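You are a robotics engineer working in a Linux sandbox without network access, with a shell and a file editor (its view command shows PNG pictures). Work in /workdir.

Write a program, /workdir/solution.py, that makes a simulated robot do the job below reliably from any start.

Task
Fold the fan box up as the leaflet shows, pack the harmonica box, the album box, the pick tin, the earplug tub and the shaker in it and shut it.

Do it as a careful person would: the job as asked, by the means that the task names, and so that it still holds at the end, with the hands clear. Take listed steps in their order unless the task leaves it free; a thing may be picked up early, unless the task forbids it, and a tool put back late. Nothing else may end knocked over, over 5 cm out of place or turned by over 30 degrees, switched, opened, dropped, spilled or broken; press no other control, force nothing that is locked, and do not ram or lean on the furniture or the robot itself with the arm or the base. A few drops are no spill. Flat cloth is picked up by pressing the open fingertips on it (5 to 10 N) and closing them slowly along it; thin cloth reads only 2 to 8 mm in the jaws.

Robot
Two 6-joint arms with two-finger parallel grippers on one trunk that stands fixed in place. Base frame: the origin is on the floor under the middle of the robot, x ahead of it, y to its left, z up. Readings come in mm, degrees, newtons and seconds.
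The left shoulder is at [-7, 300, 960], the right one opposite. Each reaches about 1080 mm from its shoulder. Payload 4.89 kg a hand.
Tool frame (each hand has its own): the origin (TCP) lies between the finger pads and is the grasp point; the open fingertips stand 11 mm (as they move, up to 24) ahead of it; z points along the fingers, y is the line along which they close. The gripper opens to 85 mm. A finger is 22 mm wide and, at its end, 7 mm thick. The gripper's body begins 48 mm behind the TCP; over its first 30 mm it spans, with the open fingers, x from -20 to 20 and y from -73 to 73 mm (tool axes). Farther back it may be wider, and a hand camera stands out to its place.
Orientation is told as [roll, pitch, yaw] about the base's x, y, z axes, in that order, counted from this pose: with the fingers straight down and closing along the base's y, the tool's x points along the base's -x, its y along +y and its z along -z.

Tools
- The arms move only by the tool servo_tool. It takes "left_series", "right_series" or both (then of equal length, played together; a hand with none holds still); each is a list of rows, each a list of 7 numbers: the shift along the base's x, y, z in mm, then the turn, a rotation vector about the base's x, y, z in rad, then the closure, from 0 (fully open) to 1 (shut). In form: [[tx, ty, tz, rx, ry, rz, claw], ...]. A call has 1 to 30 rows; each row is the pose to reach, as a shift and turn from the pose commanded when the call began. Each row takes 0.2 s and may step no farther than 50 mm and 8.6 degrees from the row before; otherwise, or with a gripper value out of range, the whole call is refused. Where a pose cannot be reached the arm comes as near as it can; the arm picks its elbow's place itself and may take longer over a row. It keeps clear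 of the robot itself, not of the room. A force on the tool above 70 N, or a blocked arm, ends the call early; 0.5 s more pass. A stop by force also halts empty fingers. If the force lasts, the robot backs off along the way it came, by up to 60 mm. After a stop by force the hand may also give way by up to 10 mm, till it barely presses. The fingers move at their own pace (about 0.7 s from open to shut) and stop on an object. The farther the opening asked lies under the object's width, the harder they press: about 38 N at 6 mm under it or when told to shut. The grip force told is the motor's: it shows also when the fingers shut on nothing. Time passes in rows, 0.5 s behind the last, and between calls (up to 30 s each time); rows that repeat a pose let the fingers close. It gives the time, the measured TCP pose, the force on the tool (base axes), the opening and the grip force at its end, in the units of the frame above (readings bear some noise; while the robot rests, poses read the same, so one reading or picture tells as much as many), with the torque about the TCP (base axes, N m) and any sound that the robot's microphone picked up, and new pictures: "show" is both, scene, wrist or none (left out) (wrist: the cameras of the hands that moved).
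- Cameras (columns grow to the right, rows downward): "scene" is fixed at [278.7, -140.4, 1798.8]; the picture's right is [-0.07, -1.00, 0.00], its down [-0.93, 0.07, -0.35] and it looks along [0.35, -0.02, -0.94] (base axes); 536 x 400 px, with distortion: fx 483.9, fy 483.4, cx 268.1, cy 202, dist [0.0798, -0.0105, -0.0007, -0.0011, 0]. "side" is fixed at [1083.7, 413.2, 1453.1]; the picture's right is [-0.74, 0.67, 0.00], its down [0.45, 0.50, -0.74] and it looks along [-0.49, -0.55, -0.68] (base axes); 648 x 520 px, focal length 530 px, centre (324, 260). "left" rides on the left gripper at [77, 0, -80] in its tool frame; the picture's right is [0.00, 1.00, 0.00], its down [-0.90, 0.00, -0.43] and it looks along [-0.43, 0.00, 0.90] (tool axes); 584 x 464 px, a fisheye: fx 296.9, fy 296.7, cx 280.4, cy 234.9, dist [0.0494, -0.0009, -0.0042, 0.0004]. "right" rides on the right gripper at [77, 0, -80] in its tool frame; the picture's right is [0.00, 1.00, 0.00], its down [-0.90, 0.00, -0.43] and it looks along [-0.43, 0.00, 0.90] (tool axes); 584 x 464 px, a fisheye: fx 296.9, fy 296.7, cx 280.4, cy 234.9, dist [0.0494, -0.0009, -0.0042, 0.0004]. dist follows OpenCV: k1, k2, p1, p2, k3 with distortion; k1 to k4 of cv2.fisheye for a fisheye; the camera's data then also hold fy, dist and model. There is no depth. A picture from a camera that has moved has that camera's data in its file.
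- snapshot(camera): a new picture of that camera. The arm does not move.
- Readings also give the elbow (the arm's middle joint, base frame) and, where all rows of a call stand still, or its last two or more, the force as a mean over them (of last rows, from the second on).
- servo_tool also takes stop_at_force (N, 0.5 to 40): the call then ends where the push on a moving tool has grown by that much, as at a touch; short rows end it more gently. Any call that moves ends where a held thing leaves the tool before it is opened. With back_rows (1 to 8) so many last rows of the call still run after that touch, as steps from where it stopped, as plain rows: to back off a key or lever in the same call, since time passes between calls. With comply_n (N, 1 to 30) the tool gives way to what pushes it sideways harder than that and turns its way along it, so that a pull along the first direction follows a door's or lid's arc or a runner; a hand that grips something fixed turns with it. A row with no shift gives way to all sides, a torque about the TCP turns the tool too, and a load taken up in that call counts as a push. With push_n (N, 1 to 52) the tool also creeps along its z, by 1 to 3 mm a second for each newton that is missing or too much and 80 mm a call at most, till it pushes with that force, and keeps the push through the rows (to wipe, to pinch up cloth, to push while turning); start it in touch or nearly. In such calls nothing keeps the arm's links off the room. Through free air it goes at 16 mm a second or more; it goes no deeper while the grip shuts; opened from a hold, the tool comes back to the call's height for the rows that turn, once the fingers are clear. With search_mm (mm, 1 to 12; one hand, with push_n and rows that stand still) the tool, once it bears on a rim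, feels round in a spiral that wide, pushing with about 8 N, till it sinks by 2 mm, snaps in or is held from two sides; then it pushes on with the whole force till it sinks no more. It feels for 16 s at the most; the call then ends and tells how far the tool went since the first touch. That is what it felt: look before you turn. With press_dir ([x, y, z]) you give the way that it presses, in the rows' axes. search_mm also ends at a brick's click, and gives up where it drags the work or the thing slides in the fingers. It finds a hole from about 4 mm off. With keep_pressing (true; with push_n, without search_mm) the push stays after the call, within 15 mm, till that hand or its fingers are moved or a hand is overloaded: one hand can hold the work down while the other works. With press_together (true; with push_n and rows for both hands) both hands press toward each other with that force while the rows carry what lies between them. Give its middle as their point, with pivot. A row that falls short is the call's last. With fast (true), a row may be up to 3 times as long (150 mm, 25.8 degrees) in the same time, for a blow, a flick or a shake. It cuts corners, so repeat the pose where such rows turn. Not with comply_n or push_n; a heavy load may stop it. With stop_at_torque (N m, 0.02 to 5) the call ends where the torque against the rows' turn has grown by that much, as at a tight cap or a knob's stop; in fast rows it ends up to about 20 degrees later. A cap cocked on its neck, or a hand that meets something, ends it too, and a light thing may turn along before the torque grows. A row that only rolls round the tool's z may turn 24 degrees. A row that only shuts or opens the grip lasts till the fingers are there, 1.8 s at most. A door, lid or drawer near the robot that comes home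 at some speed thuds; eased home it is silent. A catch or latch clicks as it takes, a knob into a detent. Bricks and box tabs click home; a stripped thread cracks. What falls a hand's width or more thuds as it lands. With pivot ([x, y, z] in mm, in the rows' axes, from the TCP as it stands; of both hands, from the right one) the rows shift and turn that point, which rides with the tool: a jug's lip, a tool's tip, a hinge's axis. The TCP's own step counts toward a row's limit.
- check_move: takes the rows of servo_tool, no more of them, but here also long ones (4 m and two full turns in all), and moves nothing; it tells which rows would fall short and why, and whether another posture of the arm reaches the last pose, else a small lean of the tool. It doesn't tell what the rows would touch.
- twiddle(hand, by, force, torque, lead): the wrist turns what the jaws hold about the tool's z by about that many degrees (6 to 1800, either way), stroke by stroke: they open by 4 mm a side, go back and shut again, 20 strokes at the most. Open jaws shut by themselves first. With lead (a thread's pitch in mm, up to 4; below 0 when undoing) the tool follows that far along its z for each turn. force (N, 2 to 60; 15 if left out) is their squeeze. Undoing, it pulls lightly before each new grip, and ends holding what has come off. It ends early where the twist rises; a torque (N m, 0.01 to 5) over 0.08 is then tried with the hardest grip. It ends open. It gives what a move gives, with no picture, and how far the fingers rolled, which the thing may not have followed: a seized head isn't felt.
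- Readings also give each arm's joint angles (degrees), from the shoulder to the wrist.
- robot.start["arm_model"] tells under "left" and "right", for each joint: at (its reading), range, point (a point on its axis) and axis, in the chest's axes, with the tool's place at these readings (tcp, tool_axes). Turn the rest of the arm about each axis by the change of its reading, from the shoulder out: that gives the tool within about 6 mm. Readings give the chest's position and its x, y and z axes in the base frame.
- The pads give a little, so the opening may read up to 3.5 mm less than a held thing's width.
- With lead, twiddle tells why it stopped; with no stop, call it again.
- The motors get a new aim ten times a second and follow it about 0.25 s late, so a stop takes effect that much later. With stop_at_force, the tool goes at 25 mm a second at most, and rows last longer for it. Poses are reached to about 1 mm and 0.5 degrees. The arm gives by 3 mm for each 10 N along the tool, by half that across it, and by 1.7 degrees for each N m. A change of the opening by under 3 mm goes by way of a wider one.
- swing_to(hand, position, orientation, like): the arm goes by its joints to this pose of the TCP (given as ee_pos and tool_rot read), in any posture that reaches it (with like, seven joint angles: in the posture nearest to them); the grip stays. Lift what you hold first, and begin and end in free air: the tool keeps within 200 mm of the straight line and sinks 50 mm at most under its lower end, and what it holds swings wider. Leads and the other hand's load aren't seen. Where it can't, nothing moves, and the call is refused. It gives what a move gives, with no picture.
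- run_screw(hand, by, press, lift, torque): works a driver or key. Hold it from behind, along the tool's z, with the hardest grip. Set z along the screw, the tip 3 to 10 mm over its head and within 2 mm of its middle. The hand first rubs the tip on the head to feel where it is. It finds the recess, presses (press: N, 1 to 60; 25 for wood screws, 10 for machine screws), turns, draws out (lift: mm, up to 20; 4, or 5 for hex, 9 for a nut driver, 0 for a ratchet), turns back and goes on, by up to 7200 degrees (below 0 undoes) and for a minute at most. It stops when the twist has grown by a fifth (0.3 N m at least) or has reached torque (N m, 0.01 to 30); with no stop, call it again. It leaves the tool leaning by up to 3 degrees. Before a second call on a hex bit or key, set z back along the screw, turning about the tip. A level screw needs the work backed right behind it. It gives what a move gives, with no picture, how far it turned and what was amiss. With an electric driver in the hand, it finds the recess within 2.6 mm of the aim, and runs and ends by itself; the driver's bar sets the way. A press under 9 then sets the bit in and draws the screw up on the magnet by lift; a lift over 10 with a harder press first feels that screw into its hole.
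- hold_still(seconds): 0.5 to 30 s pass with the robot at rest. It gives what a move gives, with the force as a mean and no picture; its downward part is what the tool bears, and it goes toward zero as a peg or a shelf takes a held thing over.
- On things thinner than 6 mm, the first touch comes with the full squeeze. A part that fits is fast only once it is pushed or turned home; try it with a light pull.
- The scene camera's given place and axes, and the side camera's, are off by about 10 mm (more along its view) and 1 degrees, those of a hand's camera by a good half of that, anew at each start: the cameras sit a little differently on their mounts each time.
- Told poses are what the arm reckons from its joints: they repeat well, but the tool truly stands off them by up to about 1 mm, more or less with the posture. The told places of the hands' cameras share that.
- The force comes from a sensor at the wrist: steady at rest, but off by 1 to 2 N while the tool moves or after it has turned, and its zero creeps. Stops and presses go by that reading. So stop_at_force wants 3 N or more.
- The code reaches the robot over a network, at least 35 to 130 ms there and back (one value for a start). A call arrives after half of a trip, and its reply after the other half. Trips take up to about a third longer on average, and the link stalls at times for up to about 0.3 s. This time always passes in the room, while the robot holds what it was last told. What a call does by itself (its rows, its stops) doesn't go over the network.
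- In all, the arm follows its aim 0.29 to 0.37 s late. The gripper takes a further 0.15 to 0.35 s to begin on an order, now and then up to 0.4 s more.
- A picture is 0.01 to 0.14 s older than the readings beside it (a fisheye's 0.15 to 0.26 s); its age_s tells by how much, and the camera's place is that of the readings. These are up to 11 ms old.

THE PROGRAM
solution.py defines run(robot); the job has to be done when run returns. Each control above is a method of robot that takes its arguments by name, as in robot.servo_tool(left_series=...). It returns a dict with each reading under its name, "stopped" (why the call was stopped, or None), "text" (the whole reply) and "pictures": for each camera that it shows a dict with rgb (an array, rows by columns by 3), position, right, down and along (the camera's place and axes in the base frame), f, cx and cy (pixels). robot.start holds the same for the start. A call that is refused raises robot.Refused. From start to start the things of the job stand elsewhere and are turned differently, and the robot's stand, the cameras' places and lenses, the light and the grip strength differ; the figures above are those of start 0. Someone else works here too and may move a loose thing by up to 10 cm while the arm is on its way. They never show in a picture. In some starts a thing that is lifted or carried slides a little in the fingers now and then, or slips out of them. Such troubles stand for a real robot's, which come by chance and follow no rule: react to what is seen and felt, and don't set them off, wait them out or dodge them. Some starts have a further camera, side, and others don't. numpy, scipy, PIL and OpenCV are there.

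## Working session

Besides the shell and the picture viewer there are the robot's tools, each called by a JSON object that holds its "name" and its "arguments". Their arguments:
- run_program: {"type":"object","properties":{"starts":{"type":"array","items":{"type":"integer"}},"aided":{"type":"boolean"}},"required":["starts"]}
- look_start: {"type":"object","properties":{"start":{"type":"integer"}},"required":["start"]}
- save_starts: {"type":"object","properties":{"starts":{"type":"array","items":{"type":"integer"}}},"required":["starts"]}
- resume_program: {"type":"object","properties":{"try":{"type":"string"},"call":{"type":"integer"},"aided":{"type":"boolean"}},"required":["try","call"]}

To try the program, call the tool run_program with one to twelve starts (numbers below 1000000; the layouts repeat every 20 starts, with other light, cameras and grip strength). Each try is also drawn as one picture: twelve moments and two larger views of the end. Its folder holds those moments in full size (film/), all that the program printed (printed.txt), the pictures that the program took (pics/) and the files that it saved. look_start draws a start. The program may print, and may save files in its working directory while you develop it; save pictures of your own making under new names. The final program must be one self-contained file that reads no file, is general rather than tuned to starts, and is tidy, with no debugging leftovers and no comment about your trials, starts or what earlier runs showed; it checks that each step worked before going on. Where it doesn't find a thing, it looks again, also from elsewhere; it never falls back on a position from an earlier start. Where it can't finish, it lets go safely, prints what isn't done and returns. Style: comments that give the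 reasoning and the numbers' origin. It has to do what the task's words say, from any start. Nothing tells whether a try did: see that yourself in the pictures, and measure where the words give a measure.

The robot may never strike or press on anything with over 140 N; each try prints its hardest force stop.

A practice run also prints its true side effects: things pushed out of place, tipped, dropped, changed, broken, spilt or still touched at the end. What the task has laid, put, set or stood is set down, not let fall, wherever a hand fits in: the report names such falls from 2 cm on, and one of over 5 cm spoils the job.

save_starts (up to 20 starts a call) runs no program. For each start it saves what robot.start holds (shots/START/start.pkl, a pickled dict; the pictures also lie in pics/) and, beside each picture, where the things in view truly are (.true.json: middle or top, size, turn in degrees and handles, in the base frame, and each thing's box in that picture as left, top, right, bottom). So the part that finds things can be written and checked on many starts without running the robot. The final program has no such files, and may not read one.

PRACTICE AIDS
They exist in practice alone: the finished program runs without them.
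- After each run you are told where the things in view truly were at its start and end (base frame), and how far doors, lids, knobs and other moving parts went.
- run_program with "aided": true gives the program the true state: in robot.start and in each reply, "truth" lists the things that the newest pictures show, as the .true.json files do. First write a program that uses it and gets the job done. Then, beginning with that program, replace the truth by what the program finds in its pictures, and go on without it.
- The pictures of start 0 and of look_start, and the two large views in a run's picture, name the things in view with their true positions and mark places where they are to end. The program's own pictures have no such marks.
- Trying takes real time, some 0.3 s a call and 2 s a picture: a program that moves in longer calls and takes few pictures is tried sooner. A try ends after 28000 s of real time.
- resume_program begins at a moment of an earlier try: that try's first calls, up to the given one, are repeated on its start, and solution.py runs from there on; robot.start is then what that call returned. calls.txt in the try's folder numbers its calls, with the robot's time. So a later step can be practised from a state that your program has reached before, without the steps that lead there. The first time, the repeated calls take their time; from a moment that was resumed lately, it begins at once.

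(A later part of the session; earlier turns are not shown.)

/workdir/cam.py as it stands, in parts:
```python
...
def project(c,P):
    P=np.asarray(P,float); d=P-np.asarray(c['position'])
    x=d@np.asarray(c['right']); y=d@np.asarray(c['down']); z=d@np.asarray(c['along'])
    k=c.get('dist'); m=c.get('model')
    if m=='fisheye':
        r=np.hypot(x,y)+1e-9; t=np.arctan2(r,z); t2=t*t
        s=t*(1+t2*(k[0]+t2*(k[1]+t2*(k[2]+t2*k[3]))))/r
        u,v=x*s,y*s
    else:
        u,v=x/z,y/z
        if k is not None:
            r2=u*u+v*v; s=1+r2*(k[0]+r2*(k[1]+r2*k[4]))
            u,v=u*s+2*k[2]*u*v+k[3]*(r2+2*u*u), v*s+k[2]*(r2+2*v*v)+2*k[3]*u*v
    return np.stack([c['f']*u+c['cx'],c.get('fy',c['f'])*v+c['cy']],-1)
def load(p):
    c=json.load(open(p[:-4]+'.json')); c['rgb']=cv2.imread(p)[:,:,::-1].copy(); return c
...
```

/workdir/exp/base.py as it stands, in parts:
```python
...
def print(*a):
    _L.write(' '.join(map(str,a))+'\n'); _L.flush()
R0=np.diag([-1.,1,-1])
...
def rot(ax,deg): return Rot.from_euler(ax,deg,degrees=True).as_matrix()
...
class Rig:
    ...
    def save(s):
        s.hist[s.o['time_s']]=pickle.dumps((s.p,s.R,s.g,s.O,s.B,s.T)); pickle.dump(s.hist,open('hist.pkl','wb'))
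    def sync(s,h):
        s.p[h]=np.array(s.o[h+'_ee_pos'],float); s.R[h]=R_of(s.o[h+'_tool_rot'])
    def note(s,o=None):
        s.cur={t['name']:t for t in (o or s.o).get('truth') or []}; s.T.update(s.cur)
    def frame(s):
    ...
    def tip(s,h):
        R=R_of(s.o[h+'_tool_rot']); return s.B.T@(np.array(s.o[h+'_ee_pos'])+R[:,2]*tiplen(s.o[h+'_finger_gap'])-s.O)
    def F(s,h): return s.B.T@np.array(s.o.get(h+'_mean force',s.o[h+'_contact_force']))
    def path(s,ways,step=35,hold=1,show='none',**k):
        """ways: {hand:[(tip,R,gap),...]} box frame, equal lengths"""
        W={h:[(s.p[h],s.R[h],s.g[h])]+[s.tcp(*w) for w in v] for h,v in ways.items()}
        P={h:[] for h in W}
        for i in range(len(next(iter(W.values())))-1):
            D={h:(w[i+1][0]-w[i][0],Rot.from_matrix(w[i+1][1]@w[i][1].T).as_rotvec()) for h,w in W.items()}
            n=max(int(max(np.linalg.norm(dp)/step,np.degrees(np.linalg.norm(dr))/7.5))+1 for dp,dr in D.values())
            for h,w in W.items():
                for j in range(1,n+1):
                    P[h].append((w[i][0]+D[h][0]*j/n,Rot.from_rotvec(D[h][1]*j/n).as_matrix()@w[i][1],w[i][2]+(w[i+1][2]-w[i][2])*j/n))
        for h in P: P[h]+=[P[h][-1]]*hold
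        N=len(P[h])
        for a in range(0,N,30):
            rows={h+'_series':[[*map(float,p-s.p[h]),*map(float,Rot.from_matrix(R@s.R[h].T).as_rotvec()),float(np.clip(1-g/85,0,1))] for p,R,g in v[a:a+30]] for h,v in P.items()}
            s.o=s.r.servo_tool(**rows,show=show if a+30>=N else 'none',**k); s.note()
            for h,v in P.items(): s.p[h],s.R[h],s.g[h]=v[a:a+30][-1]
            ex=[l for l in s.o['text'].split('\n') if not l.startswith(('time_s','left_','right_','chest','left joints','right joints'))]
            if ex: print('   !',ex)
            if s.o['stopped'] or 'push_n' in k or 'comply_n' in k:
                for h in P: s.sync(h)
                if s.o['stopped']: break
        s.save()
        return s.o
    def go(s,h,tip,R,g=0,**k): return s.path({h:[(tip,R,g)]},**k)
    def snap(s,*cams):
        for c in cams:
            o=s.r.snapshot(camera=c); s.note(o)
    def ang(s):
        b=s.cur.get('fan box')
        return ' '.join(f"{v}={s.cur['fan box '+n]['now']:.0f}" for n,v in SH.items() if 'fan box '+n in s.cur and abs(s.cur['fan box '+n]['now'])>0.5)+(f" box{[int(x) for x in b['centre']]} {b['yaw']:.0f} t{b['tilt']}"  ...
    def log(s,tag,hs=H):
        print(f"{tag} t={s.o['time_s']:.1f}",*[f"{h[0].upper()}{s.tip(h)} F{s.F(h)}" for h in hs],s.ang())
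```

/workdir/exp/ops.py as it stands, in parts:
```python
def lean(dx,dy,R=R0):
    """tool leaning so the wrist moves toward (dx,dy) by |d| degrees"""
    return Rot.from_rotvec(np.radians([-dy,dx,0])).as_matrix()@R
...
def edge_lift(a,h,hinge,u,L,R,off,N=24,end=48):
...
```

```bash
/workdir/lg
```

```text
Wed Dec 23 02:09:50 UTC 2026
runs/009_start3
frame [552.2  77.8 740. ] 0.0
hold t=119.0 L[ 0.1 44.9  3.6] F[-9.3  0.1 27.5] LS=76 RS=68 LBE=98 RBE=93 box[552, 78, 741] 0 t0
ear0 t=121.3 R[ 125.  -135.5   32.2] F[-0.3  1.1 -1.6] LS=76 RS=68 LBE=98 RBE=93 box[552, 78, 741] 0 t0
ear1 t=123.6 R[  74.8 -123.5   32.2] F[ 0.   0.8 -2.3] LS=76 RS=85 RFE=57 LBE=98 RBE=93 box[552, 78, 741] 0 t0
ear2 t=128.6 R[111.7 -65.1  32.4] F[-1.8  1.  -1.4] LS=76 RS=67 RFE=146 LBE=98 RBE=93 box[553, 78, 741] 0 t0
ear3 t=132.7 R[ 91.4 -61.5  33.6] F[ 0.2  1.5 -1.4] LS=76 RS=84 RFE=167 LBE=98 RBE=93 box[553, 78, 741] 0 t0
13.7 1.1
ear4 t=135.4 R[  99.4 -103.6   83.8] F[-0.9  1.2 -1.7] LS=76 RS=68 RFE=93 LBE=98 RBE=93 box[553, 78, 741] 0 t0
e t=135.4 L[ 0.7 45.   3.6] F[-7.7  0.3 28. ] R[  99.4 -103.6   83.8] F[-0.9  1.2 -1.7] LS=76 RS=68 RFE=93 LBE=98 RBE=93 box[553, 78, 741] 0 t0
ear0 t=139.0 R[-124.4 -135.2   32.3] F[-0.9  1.  -2.2] LS=76 RS=68 LFE=-10 LBE=98 RBE=93 box[553, 78, 741] 0 t0
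ear1 t=141.4 R[ -74.4 -123.7   32.2] F[-2.2  0.7 -2.3] LS=90 RS=68 LFE=54 LBE=98 RBE=93 box[553, 78, 741] 0 t0
ear2 t=146.3 R[-110.7  -64.8   32.4] F[ 0.4  1.  -1.7] LS=74 RS=68 LFE=150 LBE=98 RBE=92 box[553, 78, 741] 0 t0
ear3 t=149.2 R[-89.4 -61.5  32.3] F[-2.   1.6 -2.2] LS=86 RS=68 LFE=168 LBE=98 RBE=92 box[553, 78, 741] 0 t0
12.8 0.9
ear4 t=152.0 R[ -98.8 -103.9   83.5] F[-1.1  1.6 -1.8] LS=73 RS=68 LFE=92 LBE=98 RBE=92 box[553, 78, 741] 0 t0
e t=152.0 L[ 1.  45.2  3.6] F[-6.3  0.1 27.5] R[ -98.8 -103.9   83.5] F[-1.1  1.6 -1.8] LS=73 RS=68 LFE=92 LBE=98 RBE=92 box[553, 78, 741] 0 t0
frame [552.8  77.8 740. ] 0.0
touch t=158.8 R[   1.  -168.     9.1] F[ 0.5  0.5 -0. ] LS=73 LFE=92 RFE=93 LBE=97 RBE=92 box[553, 78, 741] 0 t0
low t=160.9 R[   0.8 -211.5   15.3] F[0.1 1.  0.2] LS=73 RS=68 LFE=92 LBE=97 RBE=92 box[553, 78, 741] 0 t0
press t=162.6 L[ 0.6 45.2  3.5] F[-6.4  5.  27.8] R[   1.  -200.    15.8] F[ 0.1  0.2 -0. ] LS=73 RS=68 LFE=92 LBE=97 RBE=92 box[553, 78, 741] 0 t0
lift t=168.0 L[ 0.6 45.1  3.5] F[-5.5  4.5 27.5] R[   0.7 -169.2   80.8] F[ 0.5 -0.8 -0.3] LS=73 RS=68 LFE=92 LBE=97 RBE=92 box[553, 78, 741] 0 t0
rel t=171.5 R[   1.  -213.4   11.5] F[-0.3 -0.2  0.1] LS=73 RS=68 LFE=92 LBE=97 RBE=92 box[553, 78, 741] 0 t0
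```

```bash
cd /workdir
python3 - <<'E'
s=open('exp/base.py').read()
old=s[s.index("        for a in range(0,N,30):"):s.index("        s.save()\n        return s.o")]
new='''        a=0
        while a<N:
            rows={h+'_series':[[*map(float,p-s.p[h]),*map(float,Rot.from_matrix(R@s.R[h].T).as_rotvec()),float(np.clip(1-g/85,0,1))] for p,R,g in v[a:a+30]] for h,v in P.items()}
            s.o=s.r.servo_tool(**rows,show=show if a+30>=N else 'none',**k); s.note()
            for h,v in P.items(): s.p[h],s.R[h],s.g[h]=v[a:a+30][-1]
            ex=[l for l in s.o['text'].split('\\n') if not l.startswith(('time_s','left_','right_','chest','left joints','right joints'))]
            if ex: print('   !',ex,repr(s.o['stopped']))
            if s.o['stopped']:
                want={h:(s.p[h],s.R[h],s.g[h]) for h in H}
                for h in H: s.sync(h)
                if 'left the tool' not in s.o['text']: break
                for h in H:
                    if h not in P: P[h]=[want[h]]*N
                import re
                a=min(a+int(re.search(r'in row (\\d+)',s.o['text']).group(1)),N-1)
            else: a+=30
'''
open('exp/base.py','w').write(s.replace(old,new))
E
cat > exp/e2.py <<'E'
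def run(robot):
    a=Rig(robot); a.sync('right')
    a.path({'right':[((0,-190,90),R0,0)]},show='both'); a.frame()
    edge_lift(a,'right',(0,-96.6),(0,-1),101,R0,7.5,N=13,end=40)
    # y of the leading finger's pad, tip z, gap
    W=lambda y,z,g:((0,y-g/2,z),R0,g)
    def go(*w,**k):
        a.path({'right':[W(*x) for x in w]},step=7,hold=2,**k); a.log(str(w[-1]),['right'])
    go((-202,3,0),(-194,22,0),(-180,42,0))
    go((-160,62,0),(-135,76,0),show='wrist')
    go((-115,82,0))
    go((-103,83,0))
    go((-90,82,0),show='wrist'); a.snap('side')
    go((-78,74,0))
    go((-70,62,0),show='both')
    go((-66,52,0)); a.snap('side','left')
E
./mk exp/ops.py exp/e2.py; ./res 009 152
```

```text
/workdir/runs/009_start3 152.0 ['52', '152.0', 's', 'servo_tool']
```

{"name": "resume_program", "arguments": {"try": "009_start3", "call": 52, "aided": true}}

```text
start 3: the program ran to its end; ended at 186 s after 18 calls; force stops 0; side effects: fan box is still touched; picture: runs/010_start3/film.png
truly, at the start (base frame, mm): fan box middle [577.0, 20.0, 741.0], turned 1.0 degrees; harmonica box middle [567.0, -400.0, 751.0], turned 107.0 degrees; fan box inside top [577.0, 21.0, 743.0], turned 1.0 degrees; album box middle [662.0, -233.0, 749.0], turned 90.0 degrees; pick tin middle [511.0, -273.0, 749.0], turned -18.0 degrees; earplug tub middle [584.0, -268.0, 750.0], turned -86.0 degrees; shaker middle [647.0, -404.0, 751.0], turned -58.0 degrees; fan box left side middle [461.0, 17.0, 741.0], turned to 0.0 degrees (shut 90.0, open 0.0); fan box back wall middle [574.0, 140.0, 741.0], turned to -0.0 degrees (shut 90.0, open 0.0); fan box right side middle [692.0, 22.0, 741.0], turned to 0.0 degrees (shut 90.0, open 0.0); fan box left back ear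 middle [459.0, 137.0, 741.0], turned to 0.0 degrees (shut 90.0, open 0.0); fan box front wall middle [579.0, -101.0, 741.0], turned to -0.0 degrees (shut 90.0, open 0.0); fan box right back ear middle [689.0, 142.0, 741.0], turned to 0.0 degrees (shut 90.0, open 0.0); fan box wall top middle [580.0, -128.0, 741.0], turned to -0.0 degrees (shut 90.0, open 0.0); fan box left front ear middle [464.0, -105.0, 741.0], turned to -0.0 degrees (shut 90.0, open 0.0); fan box right front ear middle [695.0, -100.0, 741.0], turned to -0.0 degrees (shut 90.0, open 0.0)
truly, at the end (base frame, mm): fan box middle [553.0, 78.0, 741.0], turned 0.0 degrees; harmonica box middle [567.0, -400.0, 751.0], turned 107.0 degrees; fan box inside top [553.0, 79.0, 743.0], turned 0.0 degrees; album box middle [662.0, -233.0, 749.0], turned 90.0 degrees; pick tin middle [511.0, -273.0, 749.0], turned -18.0 degrees; earplug tub middle [584.0, -268.0, 750.0], turned -86.0 degrees; shaker middle [647.0, -404.0, 751.0], turned -58.0 degrees; fan box back wall middle [553.0, 199.0, 741.0], turned to 0.2 degrees (shut 90.0, open 0.0); fan box left back ear middle [481.0, 168.0, 772.0], turned to 97.4 degrees (shut 90.0, open 0.0); fan box right back ear middle [629.0, 170.0, 774.0], turned to 92.5 degrees (shut 90.0, open 0.0); fan box left front ear middle [483.0, -14.0, 773.0], turned to 91.8 degrees (shut 90.0, open 0.0); fan box right front ear middle [626.0, -14.0, 775.0], turned to 93.0 degrees (shut 90.0, open 0.0); fan box front wall middle [553.0, -43.0, 742.0], turned to 0.7 degrees (shut 90.0, open 0.0); fan box wall top middle [553.0, -70.0, 742.0], turned to -0.8 degrees (shut 90.0, open 0.0); fan box left side middle [455.0, 78.0, 765.0], turned to 73.4 degrees (shut 90.0, open 0.0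); fan box right side middle [654.0, 78.0, 764.0], turned to 68.4 degrees (shut 90.0, open 0.0)
truly, parts that move: fan box left side turns from 90 (shut) to 0 (open) degrees: 0 at the start, 0 to 89.5 on the way, 73.4 at the end; fan box back wall turns from 90 (shut) to 0 (open) degrees: -0 at the start, -0 to 0.2 on the way, 0.2 at the end; fan box right side turns from 90 (shut) to 0 (open) degrees: 0 at the start, 0 to 85.4 on the way, 68.4 at the end; fan box left back ear turns from 90 (shut) to 0 (open) degrees: 0 at the start, 0 to 97.5 on the way, 97.4 at the end; fan box front wall turns from 90 (shut) to 0 (open) degrees: -0 at the start, -0 to 0.7 on the way, 0.7 at the end; fan box right back ear turns from 90 (shut) to 0 (open) degrees: 0 at the start, 0 to 92.6 on the way, 92.5 at the end; fan box wall top turns from 90 (shut) to 0 (open) degrees: -0 at the start, -0.8 to -0 on the way, -0.8 at the end; fan box left front ear turns from 90 (shut) to 0 (open) degrees: -0 at the start, -10.6 to 168.5 on the way, 91.8 at the end
```

```bash
/workdir/lg; cd /workdir; cat > vw <<'E'
#!/usr/bin/env python3
# vw [run] cams... : montage of a run's pictures, cropped round the box for fixed cameras
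import sys,glob,pickle; sys.path.insert(0,'/workdir')
from cam import *
d=sorted(glob.glob(f'/workdir/runs/{sys.argv[1] if sys.argv[1]!="-" else ""}*'))[-1]
O=None
try:
    h=pickle.load(open(d+'/hist.pkl','rb')); O=pickle.loads(h[max(h)])[3]
except Exception: pass
fs=[f for f in sorted(glob.glob(d+'/pics/*.png')) if any(k in f.split('/')[-1] for k in sys.argv[2:]) and '/000_' not in f][-12:]
ims=[]
for f in fs:
    c=load(f); im=c['rgb'][:,:,::-1]
    if O is not None and ('side' in f or 'scene' in f):
        u,v=project(c,O+[0,20,40]).astype(int); w=int(230*c['f']/np.linalg.norm(O-c['position'])); hh=int(w*.8)
        im=np.pad(im,((300,300),(300,300),(0,0)))[v+300-hh:v+300+hh,u+300-w:u+300+w]
    im=cv2.resize(im,(500,400),interpolation=cv2.INTER_CUBIC); cv2.putText(im,f.split('/')[-1][:-4],(5,18),0,.6,(0,255,255),2); ims.append(im)
n=min(len(ims),3 if len(ims)<10 else 4)
while len(ims)%n: ims.append(ims[0]*0)
cv2.imwrite('/workdir/view/a.png',np.vstack([np.hstack(ims[i:i+n]) for i in range(0,len(ims),n)]))
E
chmod +x vw; ./vw - side left right
```

```text
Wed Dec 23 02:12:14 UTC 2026
runs/010_start3
frame [552.8  77.8 740. ] 0.0
touch t=158.8 R[   0.7 -167.1    2.5] F[0.3 0.1 4.3] LS=73 LFE=92 RFE=93 LBE=97 RBE=92 box[553, 78, 741] 0 t0
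low t=161.0 R[  -0.1 -211.     0.3] F[0.2 1.  0.2] LS=73 RS=68 LFE=92 LBE=97 RBE=92 box[553, 78, 741] 0 t0
press t=162.7 L[ 0.7 44.8  3.6] F[-6.4  5.4 27.7] R[  -0.3 -202.7   -0.1] F[-1.  -7.   0.6] LS=73 RS=68 LFE=92 LBE=97 RBE=92 box[553, 78, 741] 0 t0
lift t=166.7 L[ 0.7 44.8  3.6] F[-6.3  5.1 27.4] R[  -0.2 -175.9   61. ] F[-0.5  0.5 -0.3] LS=73 RS=68 LFE=92 LBE=97 RBE=92 FW=1 WT=-1 IW=-1 box[553, 78, 741] 0 t0
rel t=169.8 R[   0.5 -214.     2.8] F[-0.2  0.4 -0.1] LS=73 RS=68 LFE=92 LBE=97 RBE=92 FW=1 WT=-1 IW=-1 box[553, 78, 741] 0 t0
(-180, 42, 0) t=172.8 R[  -0.  -179.8   41.7] F[0.3 0.1 0.2] LS=73 RS=68 LFE=92 LBE=97 RBE=92 FW=1 WT=-1 IW=-1 box[553, 78, 741] 0 t0
(-135, 76, 0) t=175.9 R[  -0.1 -134.4   75.7] F[0.2 0.1 0.1] LS=73 LFE=92 RFE=93 LBE=97 RBE=92 FW=1 WT=-1 IW=-1 box[553, 78, 741] 0 t0
(-115, 82, 0) t=177.7 R[  -0.2 -114.2   81.8] F[ 0.2 -0.  -0.3] LS=73 RS=68 LFE=92 RFE=93 LBE=97 RBE=92 FW=1 WT=-1 box[553, 78, 741] 0 t0
(-103, 83, 0) t=179.3 R[   0.1 -102.3   82.6] F[ 0.2  0.6 -0.1] LS=73 RS=68 LFE=92 RFE=93 LBE=97 RBE=92 FW=1 WT=-1 box[553, 78, 741] 0 t0
(-90, 82, 0) t=180.8 R[  0.3 -89.6  81.5] F[ 0.1 -0.1 -0.1] LS=73 RS=68 LFE=92 RFE=93 LBE=97 RBE=92 FW=1 WT=-1 box[553, 78, 741] 0 t0
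(-78, 74, 0) t=182.7 R[  0.1 -77.5  73.3] F[0.3 0.6 0.5] LS=73 RS=68 LFE=92 RFE=93 LBE=97 RBE=92 FW=1 WT=-1 box[553, 78, 741] 0 t0
(-70, 62, 0) t=184.4 R[  0.2 -69.6  62. ] F[-0.   0.7  0.6] LS=73 RS=68 LFE=92 RFE=93 LBE=97 RBE=92 FW=1 WT=-1 box[553, 78, 741] 0 t0
(-66, 52, 0) t=186.0 R[  0.6 -66.   52. ] F[-0.   0.6  0.2] LS=73 RS=68 LFE=92 RFE=93 LBE=97 RBE=92 FW=1 WT=-1 box[553, 78, 741] 0 t0
```

View /workdir/view/a.png

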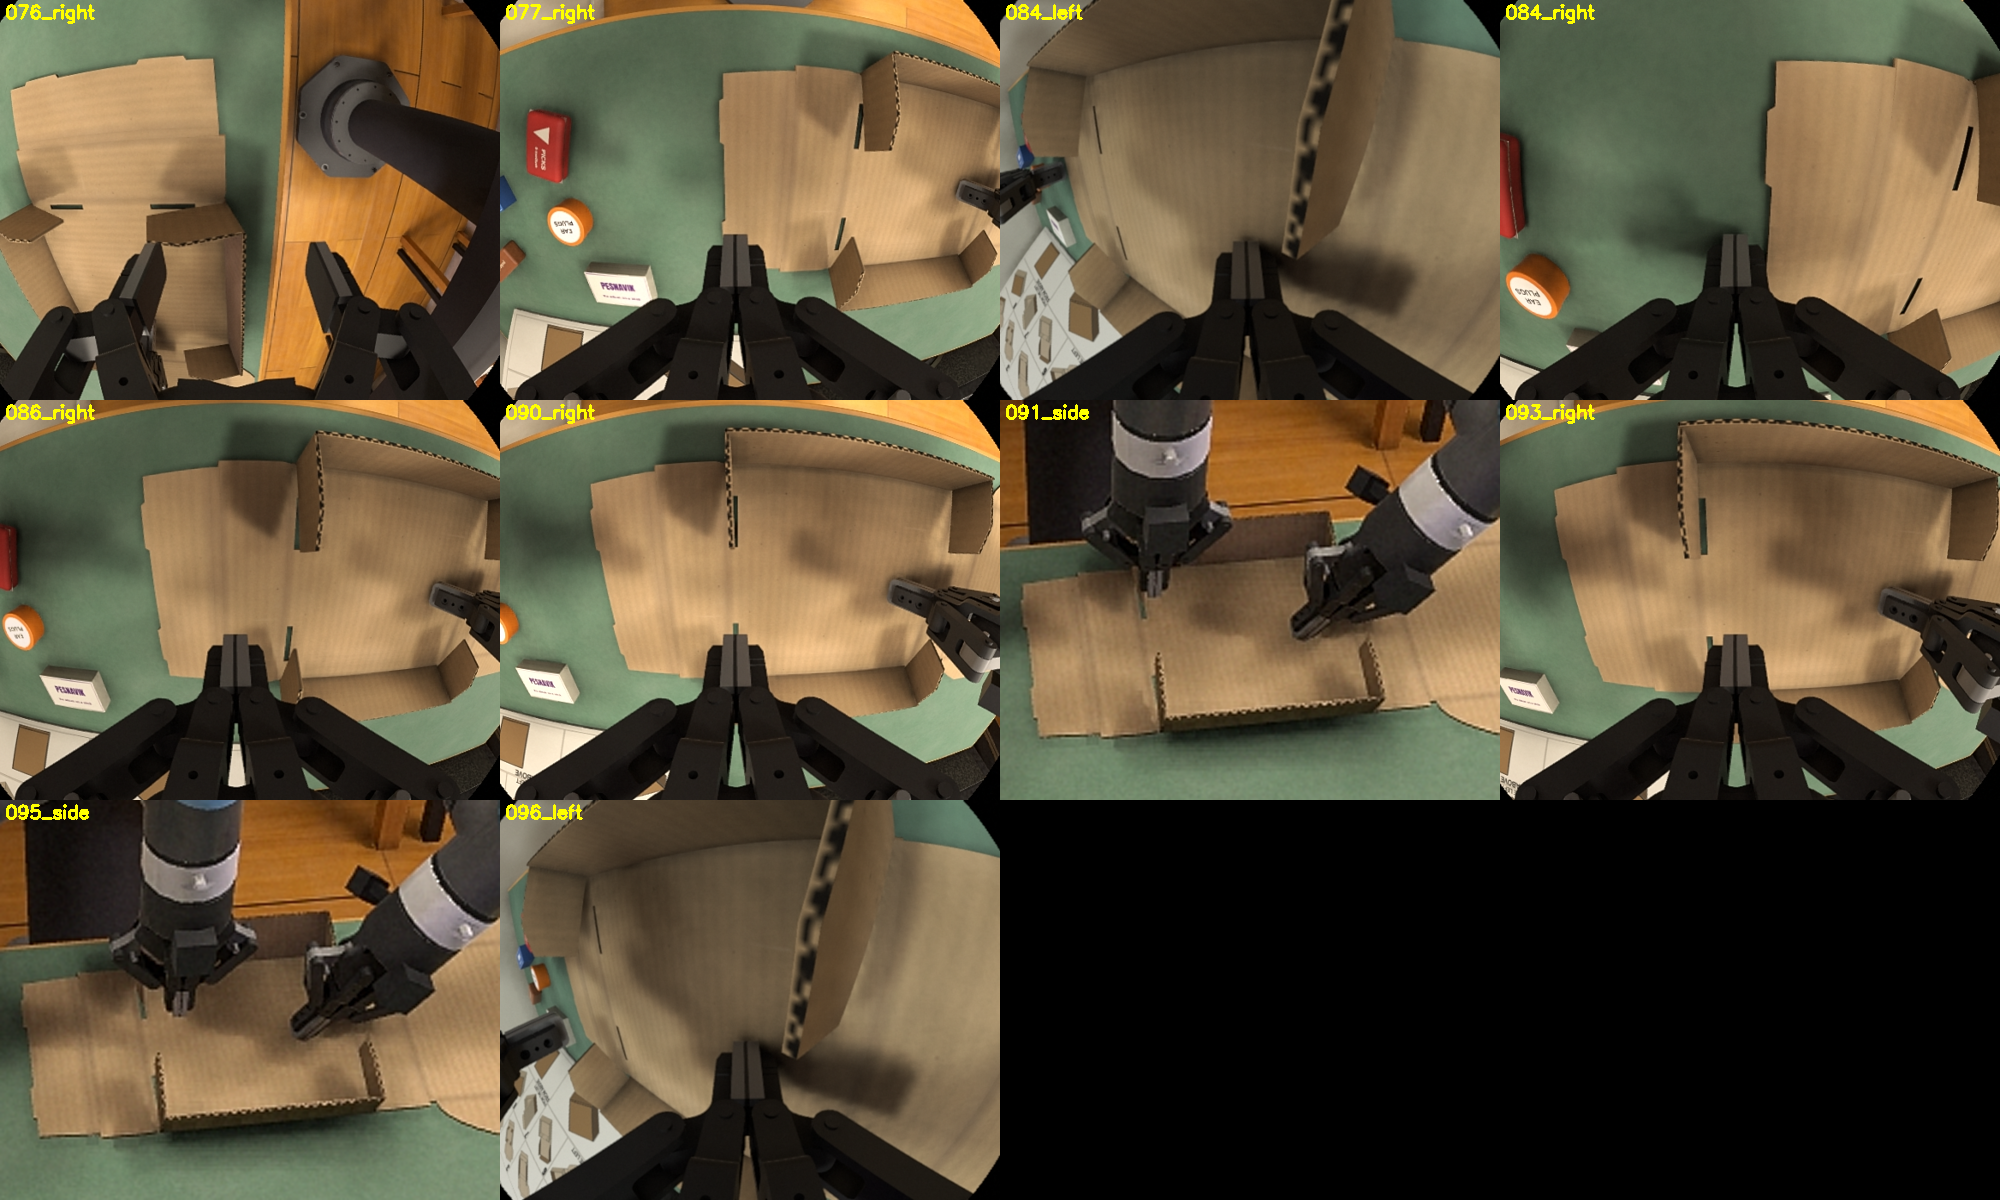

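```bash
cd /workdir
cat > exp/e2.py <<'E'
def run(robot):
    a=Rig(robot); a.sync('right')
    R9=rot('z',90)@R0
    a.path({'right':[((0,-170,80),R9,0)]},show='wrist'); a.frame()
    edge_lift(a,'right',(0,-96.6),(0,-1),101,R9,11,N=12,end=55)
    if a.T['fan box front wall']['now']<8: return
    # y of the leading finger's pad, tip z, gap
    W=lambda y,z,t,g=0:((0,y-g/2,z),lean(0,-t),g)
    def go(*w,**k):
        a.path({'right':[W(*x) for x in w]},step=7,hold=2,**k); a.log(str(w[-1]),['right'])
    a.path({'right':[((0,-220,15),R9,0),W(-220,15,35)]})
    go((-185,20,35),(-175,40,35))
    go((-160,60,35),(-135,76,30),show='wrist')
    go((-115,82,20))
    go((-103,83,15))
    go((-90,82,10),show='wrist'); a.snap('side')
    go((-78,74,5))
    go((-70,62,0),show='both')
    go((-66,52,0)); a.snap('side','left')
E
./mk exp/ops.py exp/e2.py; ./res 009 152
```

```text
/workdir/runs/009_start3 152.0 ['52', '152.0', 's', 'servo_tool']
```

{"name": "resume_program", "arguments": {"try": "009_start3", "call": 52, "aided": true}}

```text
start 3: the program ran to its end; ended at 170 s after 7 calls; force stops 0; side effects: fan box is still touched; picture: runs/011_start3/film.png
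truly, at the start (base frame, mm): fan box middle [577.0, 20.0, 741.0], turned 1.0 degrees; harmonica box middle [567.0, -400.0, 751.0], turned 107.0 degrees; fan box inside top [577.0, 21.0, 743.0], turned 1.0 degrees; album box middle [662.0, -233.0, 749.0], turned 90.0 degrees; pick tin middle [511.0, -273.0, 749.0], turned -18.0 degrees; earplug tub middle [584.0, -268.0, 750.0], turned -86.0 degrees; shaker middle [647.0, -404.0, 751.0], turned -58.0 degrees; fan box left side middle [461.0, 17.0, 741.0], turned to 0.0 degrees (shut 90.0, open 0.0); fan box back wall middle [574.0, 140.0, 741.0], turned to -0.0 degrees (shut 90.0, open 0.0); fan box right side middle [692.0, 22.0, 741.0], turned to 0.0 degrees (shut 90.0, open 0.0); fan box left back ear middle [459.0, 137.0, 741.0], turned to 0.0 degrees (shut 90.0, open 0.0); fan box front wall middle [579.0, -101.0, 741.0], turned to -0.0 degrees (shut 90.0, open 0.0); fan box right back ear middle [689.0, 142.0, 741.0], turned to 0.0 degrees (shut 90.0, open 0.0); fan box wall top middle [580.0, -128.0, 741.0], turned to -0.0 degrees (shut 90.0, open 0.0); fan box left front ear middle [464.0, -105.0, 741.0], turned to -0.0 degrees (shut 90.0, open 0.0); fan box right front ear middle [695.0, -100.0, 741.0], turned to -0.0 degrees (shut 90.0, open 0.0)
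truly, at the end (base frame, mm): fan box middle [553.0, 78.0, 741.0], turned 0.0 degrees; harmonica box middle [567.0, -400.0, 751.0], turned 107.0 degrees; fan box inside top [553.0, 80.0, 743.0], turned 0.0 degrees; album box middle [662.0, -233.0, 749.0], turned 90.0 degrees; pick tin middle [511.0, -273.0, 749.0], turned -18.0 degrees; earplug tub middle [584.0, -268.0, 750.0], turned -86.0 degrees; shaker middle [647.0, -404.0, 751.0], turned -58.0 degrees; fan box inner wall middle [553.0, -97.0, 742.0], turned to -0.6 degrees (shut 90.0, open 0.0); fan box back wall middle [553.0, 199.0, 741.0], turned to 0.2 degrees (shut 90.0, open 0.0); fan box wall top middle [553.0, -70.0, 742.0], turned to -0.7 degrees (shut 90.0, open 0.0); fan box left back ear middle [480.0, 168.0, 772.0], turned to 97.4 degrees (shut 90.0, open 0.0); fan box right back ear middle [628.0, 170.0, 774.0], turned to 92.5 degrees (shut 90.0, open 0.0); fan box front wall middle [553.0, -43.0, 742.0], turned to 0.6 degrees (shut 90.0, open 0.0); fan box left side middle [455.0, 78.0, 765.0], turned to 73.4 degrees (shut 90.0, open 0.0); fan box right side middle [654.0, 78.0, 764.0], turned to 68.4 degrees (shut 90.0, open 0.0); fan box left front ear middle [483.0, -14.0, 773.0], turned to 91.8 degrees (shut 90.0, open 0.0)
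truly, parts that move: fan box left side turns from 90 (shut) to 0 (open) degrees: 0 at the start, 0 to 73.4 on the way, 73.4 at the end; fan box back wall turns from 90 (shut) to 0 (open) degrees: -0 at the start, -0 to 0.2 on the way, 0.2 at the end; fan box right side turns from 90 (shut) to 0 (open) degrees: 0 at the start, 0 to 68.4 on the way, 68.4 at the end; fan box left back ear turns from 90 (shut) to 0 (open) degrees: 0 at the start, 0 to 97.5 on the way, 97.4 at the end; fan box front wall turns from 90 (shut) to 0 (open) degrees: -0 at the start, -0 to 0.6 on the way, 0.6 at the end; fan box right back ear turns from 90 (shut) to 0 (open) degrees: 0 at the start, 0 to 92.5 on the way, 92.5 at the end; fan box wall top turns from 90 (shut) to 0 (open) degrees: -0 at the start, -0.7 to -0 on the way, -0.7 at the end; fan box left front ear turns from 90 (shut) to 0 (open) degrees: -0 at the start, -0 to 91.9 on the way, 91.8 at the end
```

```bash
/workdir/lg; cd /workdir; ./vw - side left right
```

```text
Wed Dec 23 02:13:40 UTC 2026
runs/011_start3
frame [552.8  77.8 740. ] 0.0
touch t=156.8 R[   0.2 -167.1    2.5] F[-1.2 -0.2  2.4] LS=73 LFE=92 RFE=93 LBE=98 RBE=92 box[553, 78, 741] 0 t0
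low t=159.2 R[   0.4 -213.9    0.4] F[-0.8  1.5 -1.8] LS=73 RS=68 LFE=92 LBE=97 RBE=92 box[553, 78, 741] 0 t0
press t=160.9 L[ 0.7 44.8  3.6] F[-6.   5.9 27.2] R[   0.3 -208.3    0.6] F[-2.8 -9.9  0.4] LS=73 RS=68 LFE=92 LBE=97 RBE=92 box[553, 78, 741] 0 t0
lift t=166.2 L[ 0.8 44.9  3.6] F[-5.8  5.7 27.8] R[  -0.2 -162.1   79.4] F[-1.   1.8 -2.2] LS=73 RS=68 LFE=92 LBE=97 RBE=92 FW=1 WT=-1 IW=-1 box[553, 78, 741] 0 t0
rel t=170.2 R[  -0.5 -217.1    2.9] F[-1.   1.8 -1.8] LS=73 RS=68 LFE=92 LBE=97 RBE=92 FW=1 WT=-1 IW=-1 box[553, 78, 741] 0 t0
```

```bash
cd /workdir
cat > exp/e2.py <<'E'
def run(robot):
    a=Rig(robot); a.sync('right'); h='right'
    for R,off,N in ((rot('z',90)@R0,11,10),(R0,5.5,14)):
        a.path({h:[((0,-220,80),R,0)]},show='wrist'); a.frame()
        a.path({h:[((0,-205-off,12),R,0),((0,-205-off,0.4),R,0)]},step=15,hold=3); f0=a.F(h); a.log('low',[h])
        r=101-N/2.8
        for t in (0,2,4,6,8,10,13,16,20,25,30,40,50):
            q=np.radians(t)
            a.go(h,(0,-96.6-off-r*np.cos(q),0.4+r*np.sin(q)),R,step=3,hold=2); f=a.F(h)-f0
            n=-f[1]*np.cos(q)+f[2]*np.sin(q); T=-f[2]*np.cos(q)-f[1]*np.sin(q)
            print(t,f'r{r:.1f} N{n:.1f} T{T:.1f}',a.tip(h),a.ang()[-55:])
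            if n<2: break
            r-=np.clip((N-n)/2.8,-1,2)
        else: return
E
./mk exp/ops.py exp/e2.py; ./res 009 152
```

```text
/workdir/runs/009_start3 152.0 ['52', '152.0', 's', 'servo_tool']
```

{"name": "resume_program", "arguments": {"try": "009_start3", "call": 52, "aided": true}}

```text
start 3: the program ran to its end; ended at 203 s after 28 calls; force stops 0; side effects: fan box is still touched; picture: runs/012_start3/film.png
truly, at the start (base frame, mm): fan box middle [577.0, 20.0, 741.0], turned 1.0 degrees; harmonica box middle [567.0, -400.0, 751.0], turned 107.0 degrees; fan box inside top [577.0, 21.0, 743.0], turned 1.0 degrees; album box middle [662.0, -233.0, 749.0], turned 90.0 degrees; pick tin middle [511.0, -273.0, 749.0], turned -18.0 degrees; earplug tub middle [584.0, -268.0, 750.0], turned -86.0 degrees; shaker middle [647.0, -404.0, 751.0], turned -58.0 degrees; fan box left side middle [461.0, 17.0, 741.0], turned to 0.0 degrees (shut 90.0, open 0.0); fan box back wall middle [574.0, 140.0, 741.0], turned to -0.0 degrees (shut 90.0, open 0.0); fan box right side middle [692.0, 22.0, 741.0], turned to 0.0 degrees (shut 90.0, open 0.0); fan box left back ear middle [459.0, 137.0, 741.0], turned to 0.0 degrees (shut 90.0, open 0.0); fan box front wall middle [579.0, -101.0, 741.0], turned to -0.0 degrees (shut 90.0, open 0.0); fan box right back ear middle [689.0, 142.0, 741.0], turned to 0.0 degrees (shut 90.0, open 0.0); fan box wall top middle [580.0, -128.0, 741.0], turned to -0.0 degrees (shut 90.0, open 0.0); fan box left front ear middle [464.0, -105.0, 741.0], turned to -0.0 degrees (shut 90.0, open 0.0); fan box right front ear middle [695.0, -100.0, 741.0], turned to -0.0 degrees (shut 90.0, open 0.0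)
truly, at the end (base frame, mm): fan box middle [554.0, 80.0, 741.0], turned 0.0 degrees; harmonica box middle [567.0, -400.0, 751.0], turned 107.0 degrees; fan box inside top [554.0, 82.0, 743.0], turned 0.0 degrees; album box middle [662.0, -233.0, 749.0], turned 90.0 degrees; pick tin middle [511.0, -273.0, 749.0], turned -18.0 degrees; earplug tub middle [584.0, -268.0, 750.0], turned -86.0 degrees; shaker middle [647.0, -404.0, 751.0], turned -58.0 degrees; fan box back wall middle [554.0, 201.0, 742.0], turned to 0.2 degrees (shut 90.0, open 0.0); fan box inner wall middle [554.0, -95.0, 747.0], turned to -1.4 degrees (shut 90.0, open 0.0); fan box left back ear middle [481.0, 170.0, 772.0], turned to 97.4 degrees (shut 90.0, open 0.0); fan box wall top middle [554.0, -68.0, 742.0], turned to 11.3 degrees (shut 90.0, open 0.0); fan box right back ear middle [629.0, 172.0, 774.0], turned to 92.5 degrees (shut 90.0, open 0.0); fan box front wall middle [554.0, -41.0, 741.0], turned to -0.0 degrees (shut 90.0, open 0.0); fan box left side middle [455.0, 80.0, 765.0], turned to 73.3 degrees (shut 90.0, open 0.0); fan box left front ear middle [483.0, -12.0, 773.0], turned to 91.8 degrees (shut 90.0, open 0.0); fan box right front ear middle [627.0, -12.0, 775.0], turned to 92.9 degrees (shut 90.0, open 0.0)
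truly, parts that move: fan box left side turns from 90 (shut) to 0 (open) degrees: 0 at the start, 0 to 73.4 on the way, 73.3 at the end; fan box back wall turns from 90 (shut) to 0 (open) degrees: -0 at the start, -0 to 0.2 on the way, 0.2 at the end; fan box right side turns from 90 (shut) to 0 (open) degrees: 0 at the start, 0 to 68.4 on the way, 68.4 at the end; fan box left back ear turns from 90 (shut) to 0 (open) degrees: 0 at the start, 0 to 97.5 on the way, 97.4 at the end; fan box front wall turns from 90 (shut) to 0 (open) degrees: -0 at the start, -0 to 13.8 on the way, -0 at the end; fan box right back ear turns from 90 (shut) to 0 (open) degrees: 0 at the start, 0 to 92.5 on the way, 92.5 at the end; fan box wall top turns from 90 (shut) to 0 (open) degrees: -0 at the start, -0 to 32.6 on the way, 11.3 at the end; fan box left front ear turns from 90 (shut) to 0 (open) degrees: -0 at the start, -0 to 91.9 on the way, 91.8 at the end
```

```bash
/workdir/lg
```

```text
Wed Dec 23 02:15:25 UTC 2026
runs/012_start3
frame [552.8  77.8 740. ] 0.0
low t=156.5 R[   0.2 -215.6    0.3] F[-1.1  1.7 -2. ] LS=73 RS=68 LFE=92 LBE=98 RBE=92 box[553, 78, 741] 0 t0
0 r97.4 N10.1 T-1.1 [   0.3 -208.1   -0. ] LS=73 RS=68 LFE=92 LBE=98 RBE=92 box[553, 78, 741] 0 t0
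2 r97.5 N10.3 T0.2 [   0.5 -207.9    2.8]  RS=68 LFE=92 LBE=97 RBE=92 FW=1 box[553, 78, 741] 0 t0
4 r97.6 N7.3 T0.6 [   0.2 -207.6    6.5] =92 LBE=97 RBE=92 FW=3 WT=1 IW=1 box[553, 78, 741] 0 t0
6 r96.6 N10.1 T0.7 [   0.3 -206.9    9.8] =92 LBE=97 RBE=92 FW=3 WT=2 IW=2 box[553, 78, 741] 0 t0
8 r96.6 N9.7 T0.7 [   0.1 -206.5   13.1] =92 LBE=97 RBE=92 FW=4 WT=4 IW=3 box[553, 79, 741] 0 t0
10 r96.5 N9.0 T0.8 [   0.3 -205.8   16.5] =92 LBE=97 RBE=92 FW=5 WT=5 IW=4 box[553, 79, 741] 0 t0
13 r96.2 N10.7 T1.3 [   0.7 -204.2   22. ] =92 LBE=97 RBE=92 FW=6 WT=8 IW=7 box[553, 79, 741] 0 t0
16 r96.4 N9.2 T1.1 [   0.5 -203.    26.7] =92 LBE=97 RBE=92 FW=7 WT=8 IW=8 box[553, 79, 741] 0 t0
20 r96.1 N8.8 T1.3 [   0.5 -200.5   33.1] 2 LBE=97 RBE=92 FW=10 WT=10 IW=9 box[553, 79, 741] 0 t0
25 r95.7 N8.4 T1.9 [   0.6 -196.4   40.8]  LBE=97 RBE=92 FW=12 WT=13 IW=12 box[553, 79, 741] 0 t0
30 r95.1 N7.6 T2.0 [   0.8 -191.5   47.7]  LBE=97 RBE=92 FW=14 WT=17 IW=14 box[553, 79, 741] 0 t0
40 r94.2 N0.4 T0.6 [   0.1 -179.5   60.8]  LFE=92 LBE=97 RBE=92 WT=1 IW=-1 box[553, 79, 741] 0 t0
frame [553.2  78.8 740. ] 0.0
low t=182.7 R[   0.  -209.9    0.6] F[0.4 0.8 0.3] LS=73 RS=68 LFE=92 LBE=97 RBE=92 WT=1 IW=-1 box[553, 79, 741] 0 t0
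0 r96.0 N12.5 T-0.9 [  -0.1 -202.    -0.5]  LFE=92 LBE=97 RBE=92 WT=1 IW=-1 box[553, 79, 741] 0 t0
2 r95.5 N13.6 T0.5 [   0.  -201.4    2.9] 8 LFE=92 LBE=97 RBE=92 WT=3 IW=1 box[554, 79, 741] 0 t0
4 r95.3 N13.7 T0.3 [   0.  -200.6    6.3] 8 LFE=92 LBE=97 RBE=92 WT=5 IW=2 box[554, 80, 741] 0 t0
6 r95.2 N11.6 T1.1 [  -0.1 -200.3   10. ] 8 LFE=92 LBE=97 RBE=92 WT=7 IW=4 box[554, 80, 741] 0 t0
8 r94.4 N13.1 T0.7 [  -0.1 -199.2   13.4] 8 LFE=92 LBE=97 RBE=92 WT=9 IW=7 box[554, 80, 741] 0 t0
10 r94.0 N12.1 T0.9 [   0.  -198.1   17. ] 92 LBE=97 RBE=92 FW=1 WT=11 IW=8 box[554, 80, 741] 0 t0
13 r93.4 N12.7 T0.7 [  -0.1 -196.3   21.8] 2 LBE=97 RBE=92 FW=1 WT=14 IW=11 box[554, 80, 741] 0 t0
16 r92.9 N12.2 T1.2 [   0.1 -194.7   26.2] 2 LBE=97 RBE=92 FW=3 WT=15 IW=12 box[554, 80, 741] 0 t0
20 r92.3 N11.1 T1.5 [   0.  -191.8   32.3] 2 LBE=97 RBE=92 FW=4 WT=18 IW=14 box[554, 80, 741] 0 t0
25 r91.2 N9.1 T1.5 [   0.1 -187.2   39.1] 2 LBE=97 RBE=92 FW=5 WT=25 IW=14 box[554, 80, 741] 0 t0
30 r89.5 N6.6 T1.4 [   0.2 -181.3   45.3] 2 LBE=97 RBE=92 FW=5 WT=33 IW=14 box[554, 80, 741] 0 t0
40 r87.5 N-0.0 T0.3 [   0.3 -167.9   56.4] RFE=93 LBE=97 RBE=92 WT=11 IW=-1 box[554, 80, 741] 0 t0
```

```bash
cd /workdir
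cat > exp/e2.py <<'E'
def run(robot):
    a=Rig(robot); a.sync('right')
    a.path({'right':[((0,-170,80),R0,0)]},show='wrist'); a.frame()
    edge_lift(a,'right',(0,-144.4),(0,-1),53,R0,5.0,N=14,end=50)
    if a.T['fan box wall top']['now']<8: return
    # y of the leading finger's pad, tip z, gap
    W=lambda y,z,t,g=0:((0,y-g/2,z),lean(0,-t),g)
    def go(*w,**k):
        a.path({'right':[W(*x) for x in w]},step=7,hold=2,**k); a.log(str(w[-1]),['right'])
    go((-210,5,35),(-196,5,35))
    go((-188,22,35),(-175,40,35))
    go((-158,58,35))
    go((-135,72,30),show='wrist')
    go((-115,78,20))
    go((-103,80,15))
    go((-90,80,10),show='wrist'); a.snap('side')
    go((-78,74,5))
    go((-70,62,0),show='both')
    go((-66,52,0)); a.snap('side','left')
E
./mk exp/ops.py exp/e2.py; ./res 009 152
```

```text
/workdir/runs/009_start3 152.0 ['52', '152.0', 's', 'servo_tool']
```

{"name": "resume_program", "arguments": {"try": "009_start3", "call": 52, "aided": true}}

```text
start 3: the program ran to its end; ended at 170 s after 7 calls; force stops 0; side effects: fan box is still touched; picture: runs/013_start3/film.png
truly, at the start (base frame, mm): fan box middle [577.0, 20.0, 741.0], turned 1.0 degrees; harmonica box middle [567.0, -400.0, 751.0], turned 107.0 degrees; fan box inside top [577.0, 21.0, 743.0], turned 1.0 degrees; album box middle [662.0, -233.0, 749.0], turned 90.0 degrees; pick tin middle [511.0, -273.0, 749.0], turned -18.0 degrees; earplug tub middle [584.0, -268.0, 750.0], turned -86.0 degrees; shaker middle [647.0, -404.0, 751.0], turned -58.0 degrees; fan box left side middle [461.0, 17.0, 741.0], turned to 0.0 degrees (shut 90.0, open 0.0); fan box back wall middle [574.0, 140.0, 741.0], turned to -0.0 degrees (shut 90.0, open 0.0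); fan box right side middle [692.0, 22.0, 741.0], turned to 0.0 degrees (shut 90.0, open 0.0); fan box left back ear middle [459.0, 137.0, 741.0], turned to 0.0 degrees (shut 90.0, open 0.0); fan box front wall middle [579.0, -101.0, 741.0], turned to -0.0 degrees (shut 90.0, open 0.0); fan box right back ear middle [689.0, 142.0, 741.0], turned to 0.0 degrees (shut 90.0, open 0.0); fan box wall top middle [580.0, -128.0, 741.0], turned to -0.0 degrees (shut 90.0, open 0.0); fan box left front ear middle [464.0, -105.0, 741.0], turned to -0.0 degrees (shut 90.0, open 0.0); fan box right front ear middle [695.0, -100.0, 741.0], turned to -0.0 degrees (shut 90.0, open 0.0)
truly, at the end (base frame, mm): fan box middle [553.0, 78.0, 741.0], turned 0.0 degrees; harmonica box middle [567.0, -400.0, 751.0], turned 107.0 degrees; fan box inside top [553.0, 79.0, 743.0], turned 0.0 degrees; album box middle [662.0, -233.0, 749.0], turned 90.0 degrees; pick tin middle [511.0, -273.0, 749.0], turned -18.0 degrees; earplug tub middle [584.0, -268.0, 750.0], turned -86.0 degrees; shaker middle [647.0, -404.0, 751.0], turned -58.0 degrees; fan box inner wall middle [553.0, -97.0, 742.0], turned to -0.0 degrees (shut 90.0, open 0.0); fan box back wall middle [553.0, 198.0, 741.0], turned to 0.2 degrees (shut 90.0, open 0.0); fan box wall top middle [553.0, -71.0, 742.0], turned to -0.0 degrees (shut 90.0, open 0.0); fan box left back ear middle [480.0, 167.0, 772.0], turned to 97.4 degrees (shut 90.0, open 0.0); fan box right back ear middle [628.0, 170.0, 774.0], turned to 92.5 degrees (shut 90.0, open 0.0); fan box front wall middle [553.0, -43.0, 741.0], turned to -0.0 degrees (shut 90.0, open 0.0); fan box left side middle [455.0, 78.0, 765.0], turned to 73.4 degrees (shut 90.0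, open 0.0); fan box right side middle [654.0, 78.0, 764.0], turned to 68.4 degrees (shut 90.0, open 0.0); fan box left front ear middle [483.0, -15.0, 773.0], turned to 91.9 degrees (shut 90.0, open 0.0)
truly, parts that move: fan box left side turns from 90 (shut) to 0 (open) degrees: 0 at the start, 0 to 73.4 on the way, 73.4 at the end; fan box back wall turns from 90 (shut) to 0 (open) degrees: -0 at the start, -0 to 0.2 on the way, 0.2 at the end; fan box right side turns from 90 (shut) to 0 (open) degrees: 0 at the start, 0 to 68.4 on the way, 68.4 at the end; fan box left back ear turns from 90 (shut) to 0 (open) degrees: 0 at the start, 0 to 97.5 on the way, 97.4 at the end; fan box front wall turns from 90 (shut) to 0 (open) degrees: -0 at the start, -0 to -0 on the way, -0 at the end; fan box right back ear turns from 90 (shut) to 0 (open) degrees: 0 at the start, 0 to 92.5 on the way, 92.5 at the end; fan box wall top turns from 90 (shut) to 0 (open) degrees: -0 at the start, -0 to 0.1 on the way, -0 at the end; fan box left front ear turns from 90 (shut) to 0 (open) degrees: -0 at the start, -0 to 91.9 on the way, 91.9 at the end
```

```bash
/workdir/lg; cd /workdir; ./vw - side left right
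```

```text
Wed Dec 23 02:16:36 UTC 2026
runs/013_start3
frame [552.8  77.8 740. ] 0.0
touch t=158.8 R[   0.2 -138.5    2.4] F[ 0.4 -0.3  5.1] LS=73 LFE=92 RFE=93 LBE=97 RBE=92 box[553, 78, 741] 0 t0
low t=161.4 R[   0.2 -207.7    0.1] F[0.2 0.2 0.2] LS=73 RS=68 LFE=92 LBE=97 RBE=92 box[553, 78, 741] 0 t0
press t=163.1 L[ 0.7 44.8  3.6] F[-6.1  5.1 27.6] R[   0.8 -197.2    2.5] F[-0.3 -2.7  4.7] LS=73 RS=68 LFE=92 LBE=97 RBE=92 box[553, 78, 741] 0 t0
lift t=167.1 L[ 0.7 44.7  3.6] F[-6.   4.5 27.5] R[   0.3 -176.9   34.5] F[ 0.   0.1 -0.2] LS=73 LFE=92 RFE=93 LBE=97 RBE=92 box[553, 78, 741] 0 t0
rel t=169.8 R[  -0.4 -210.8    3.3] F[-0.4  0.3  0. ] LS=73 RS=68 LFE=92 LBE=97 RBE=92 box[553, 78, 741] 0 t0
```

```bash
cd /workdir
python3 - <<'E'
s=open('exp/e2.py').read()
s=s.replace("a.path({'right':[((0,-170,80),R0,0)]}","R9=rot('z',90)@R0\n    a.path({'right':[((0,-170,80),R9,0)]}").replace("53,R0,5.0,N=14","53,R9,11,N=16")
open('exp/e2.py','w').write(s)
E
./mk exp/ops.py exp/e2.py; ./res 009 152
```

```text
/workdir/runs/009_start3 152.0 ['52', '152.0', 's', 'servo_tool']
```

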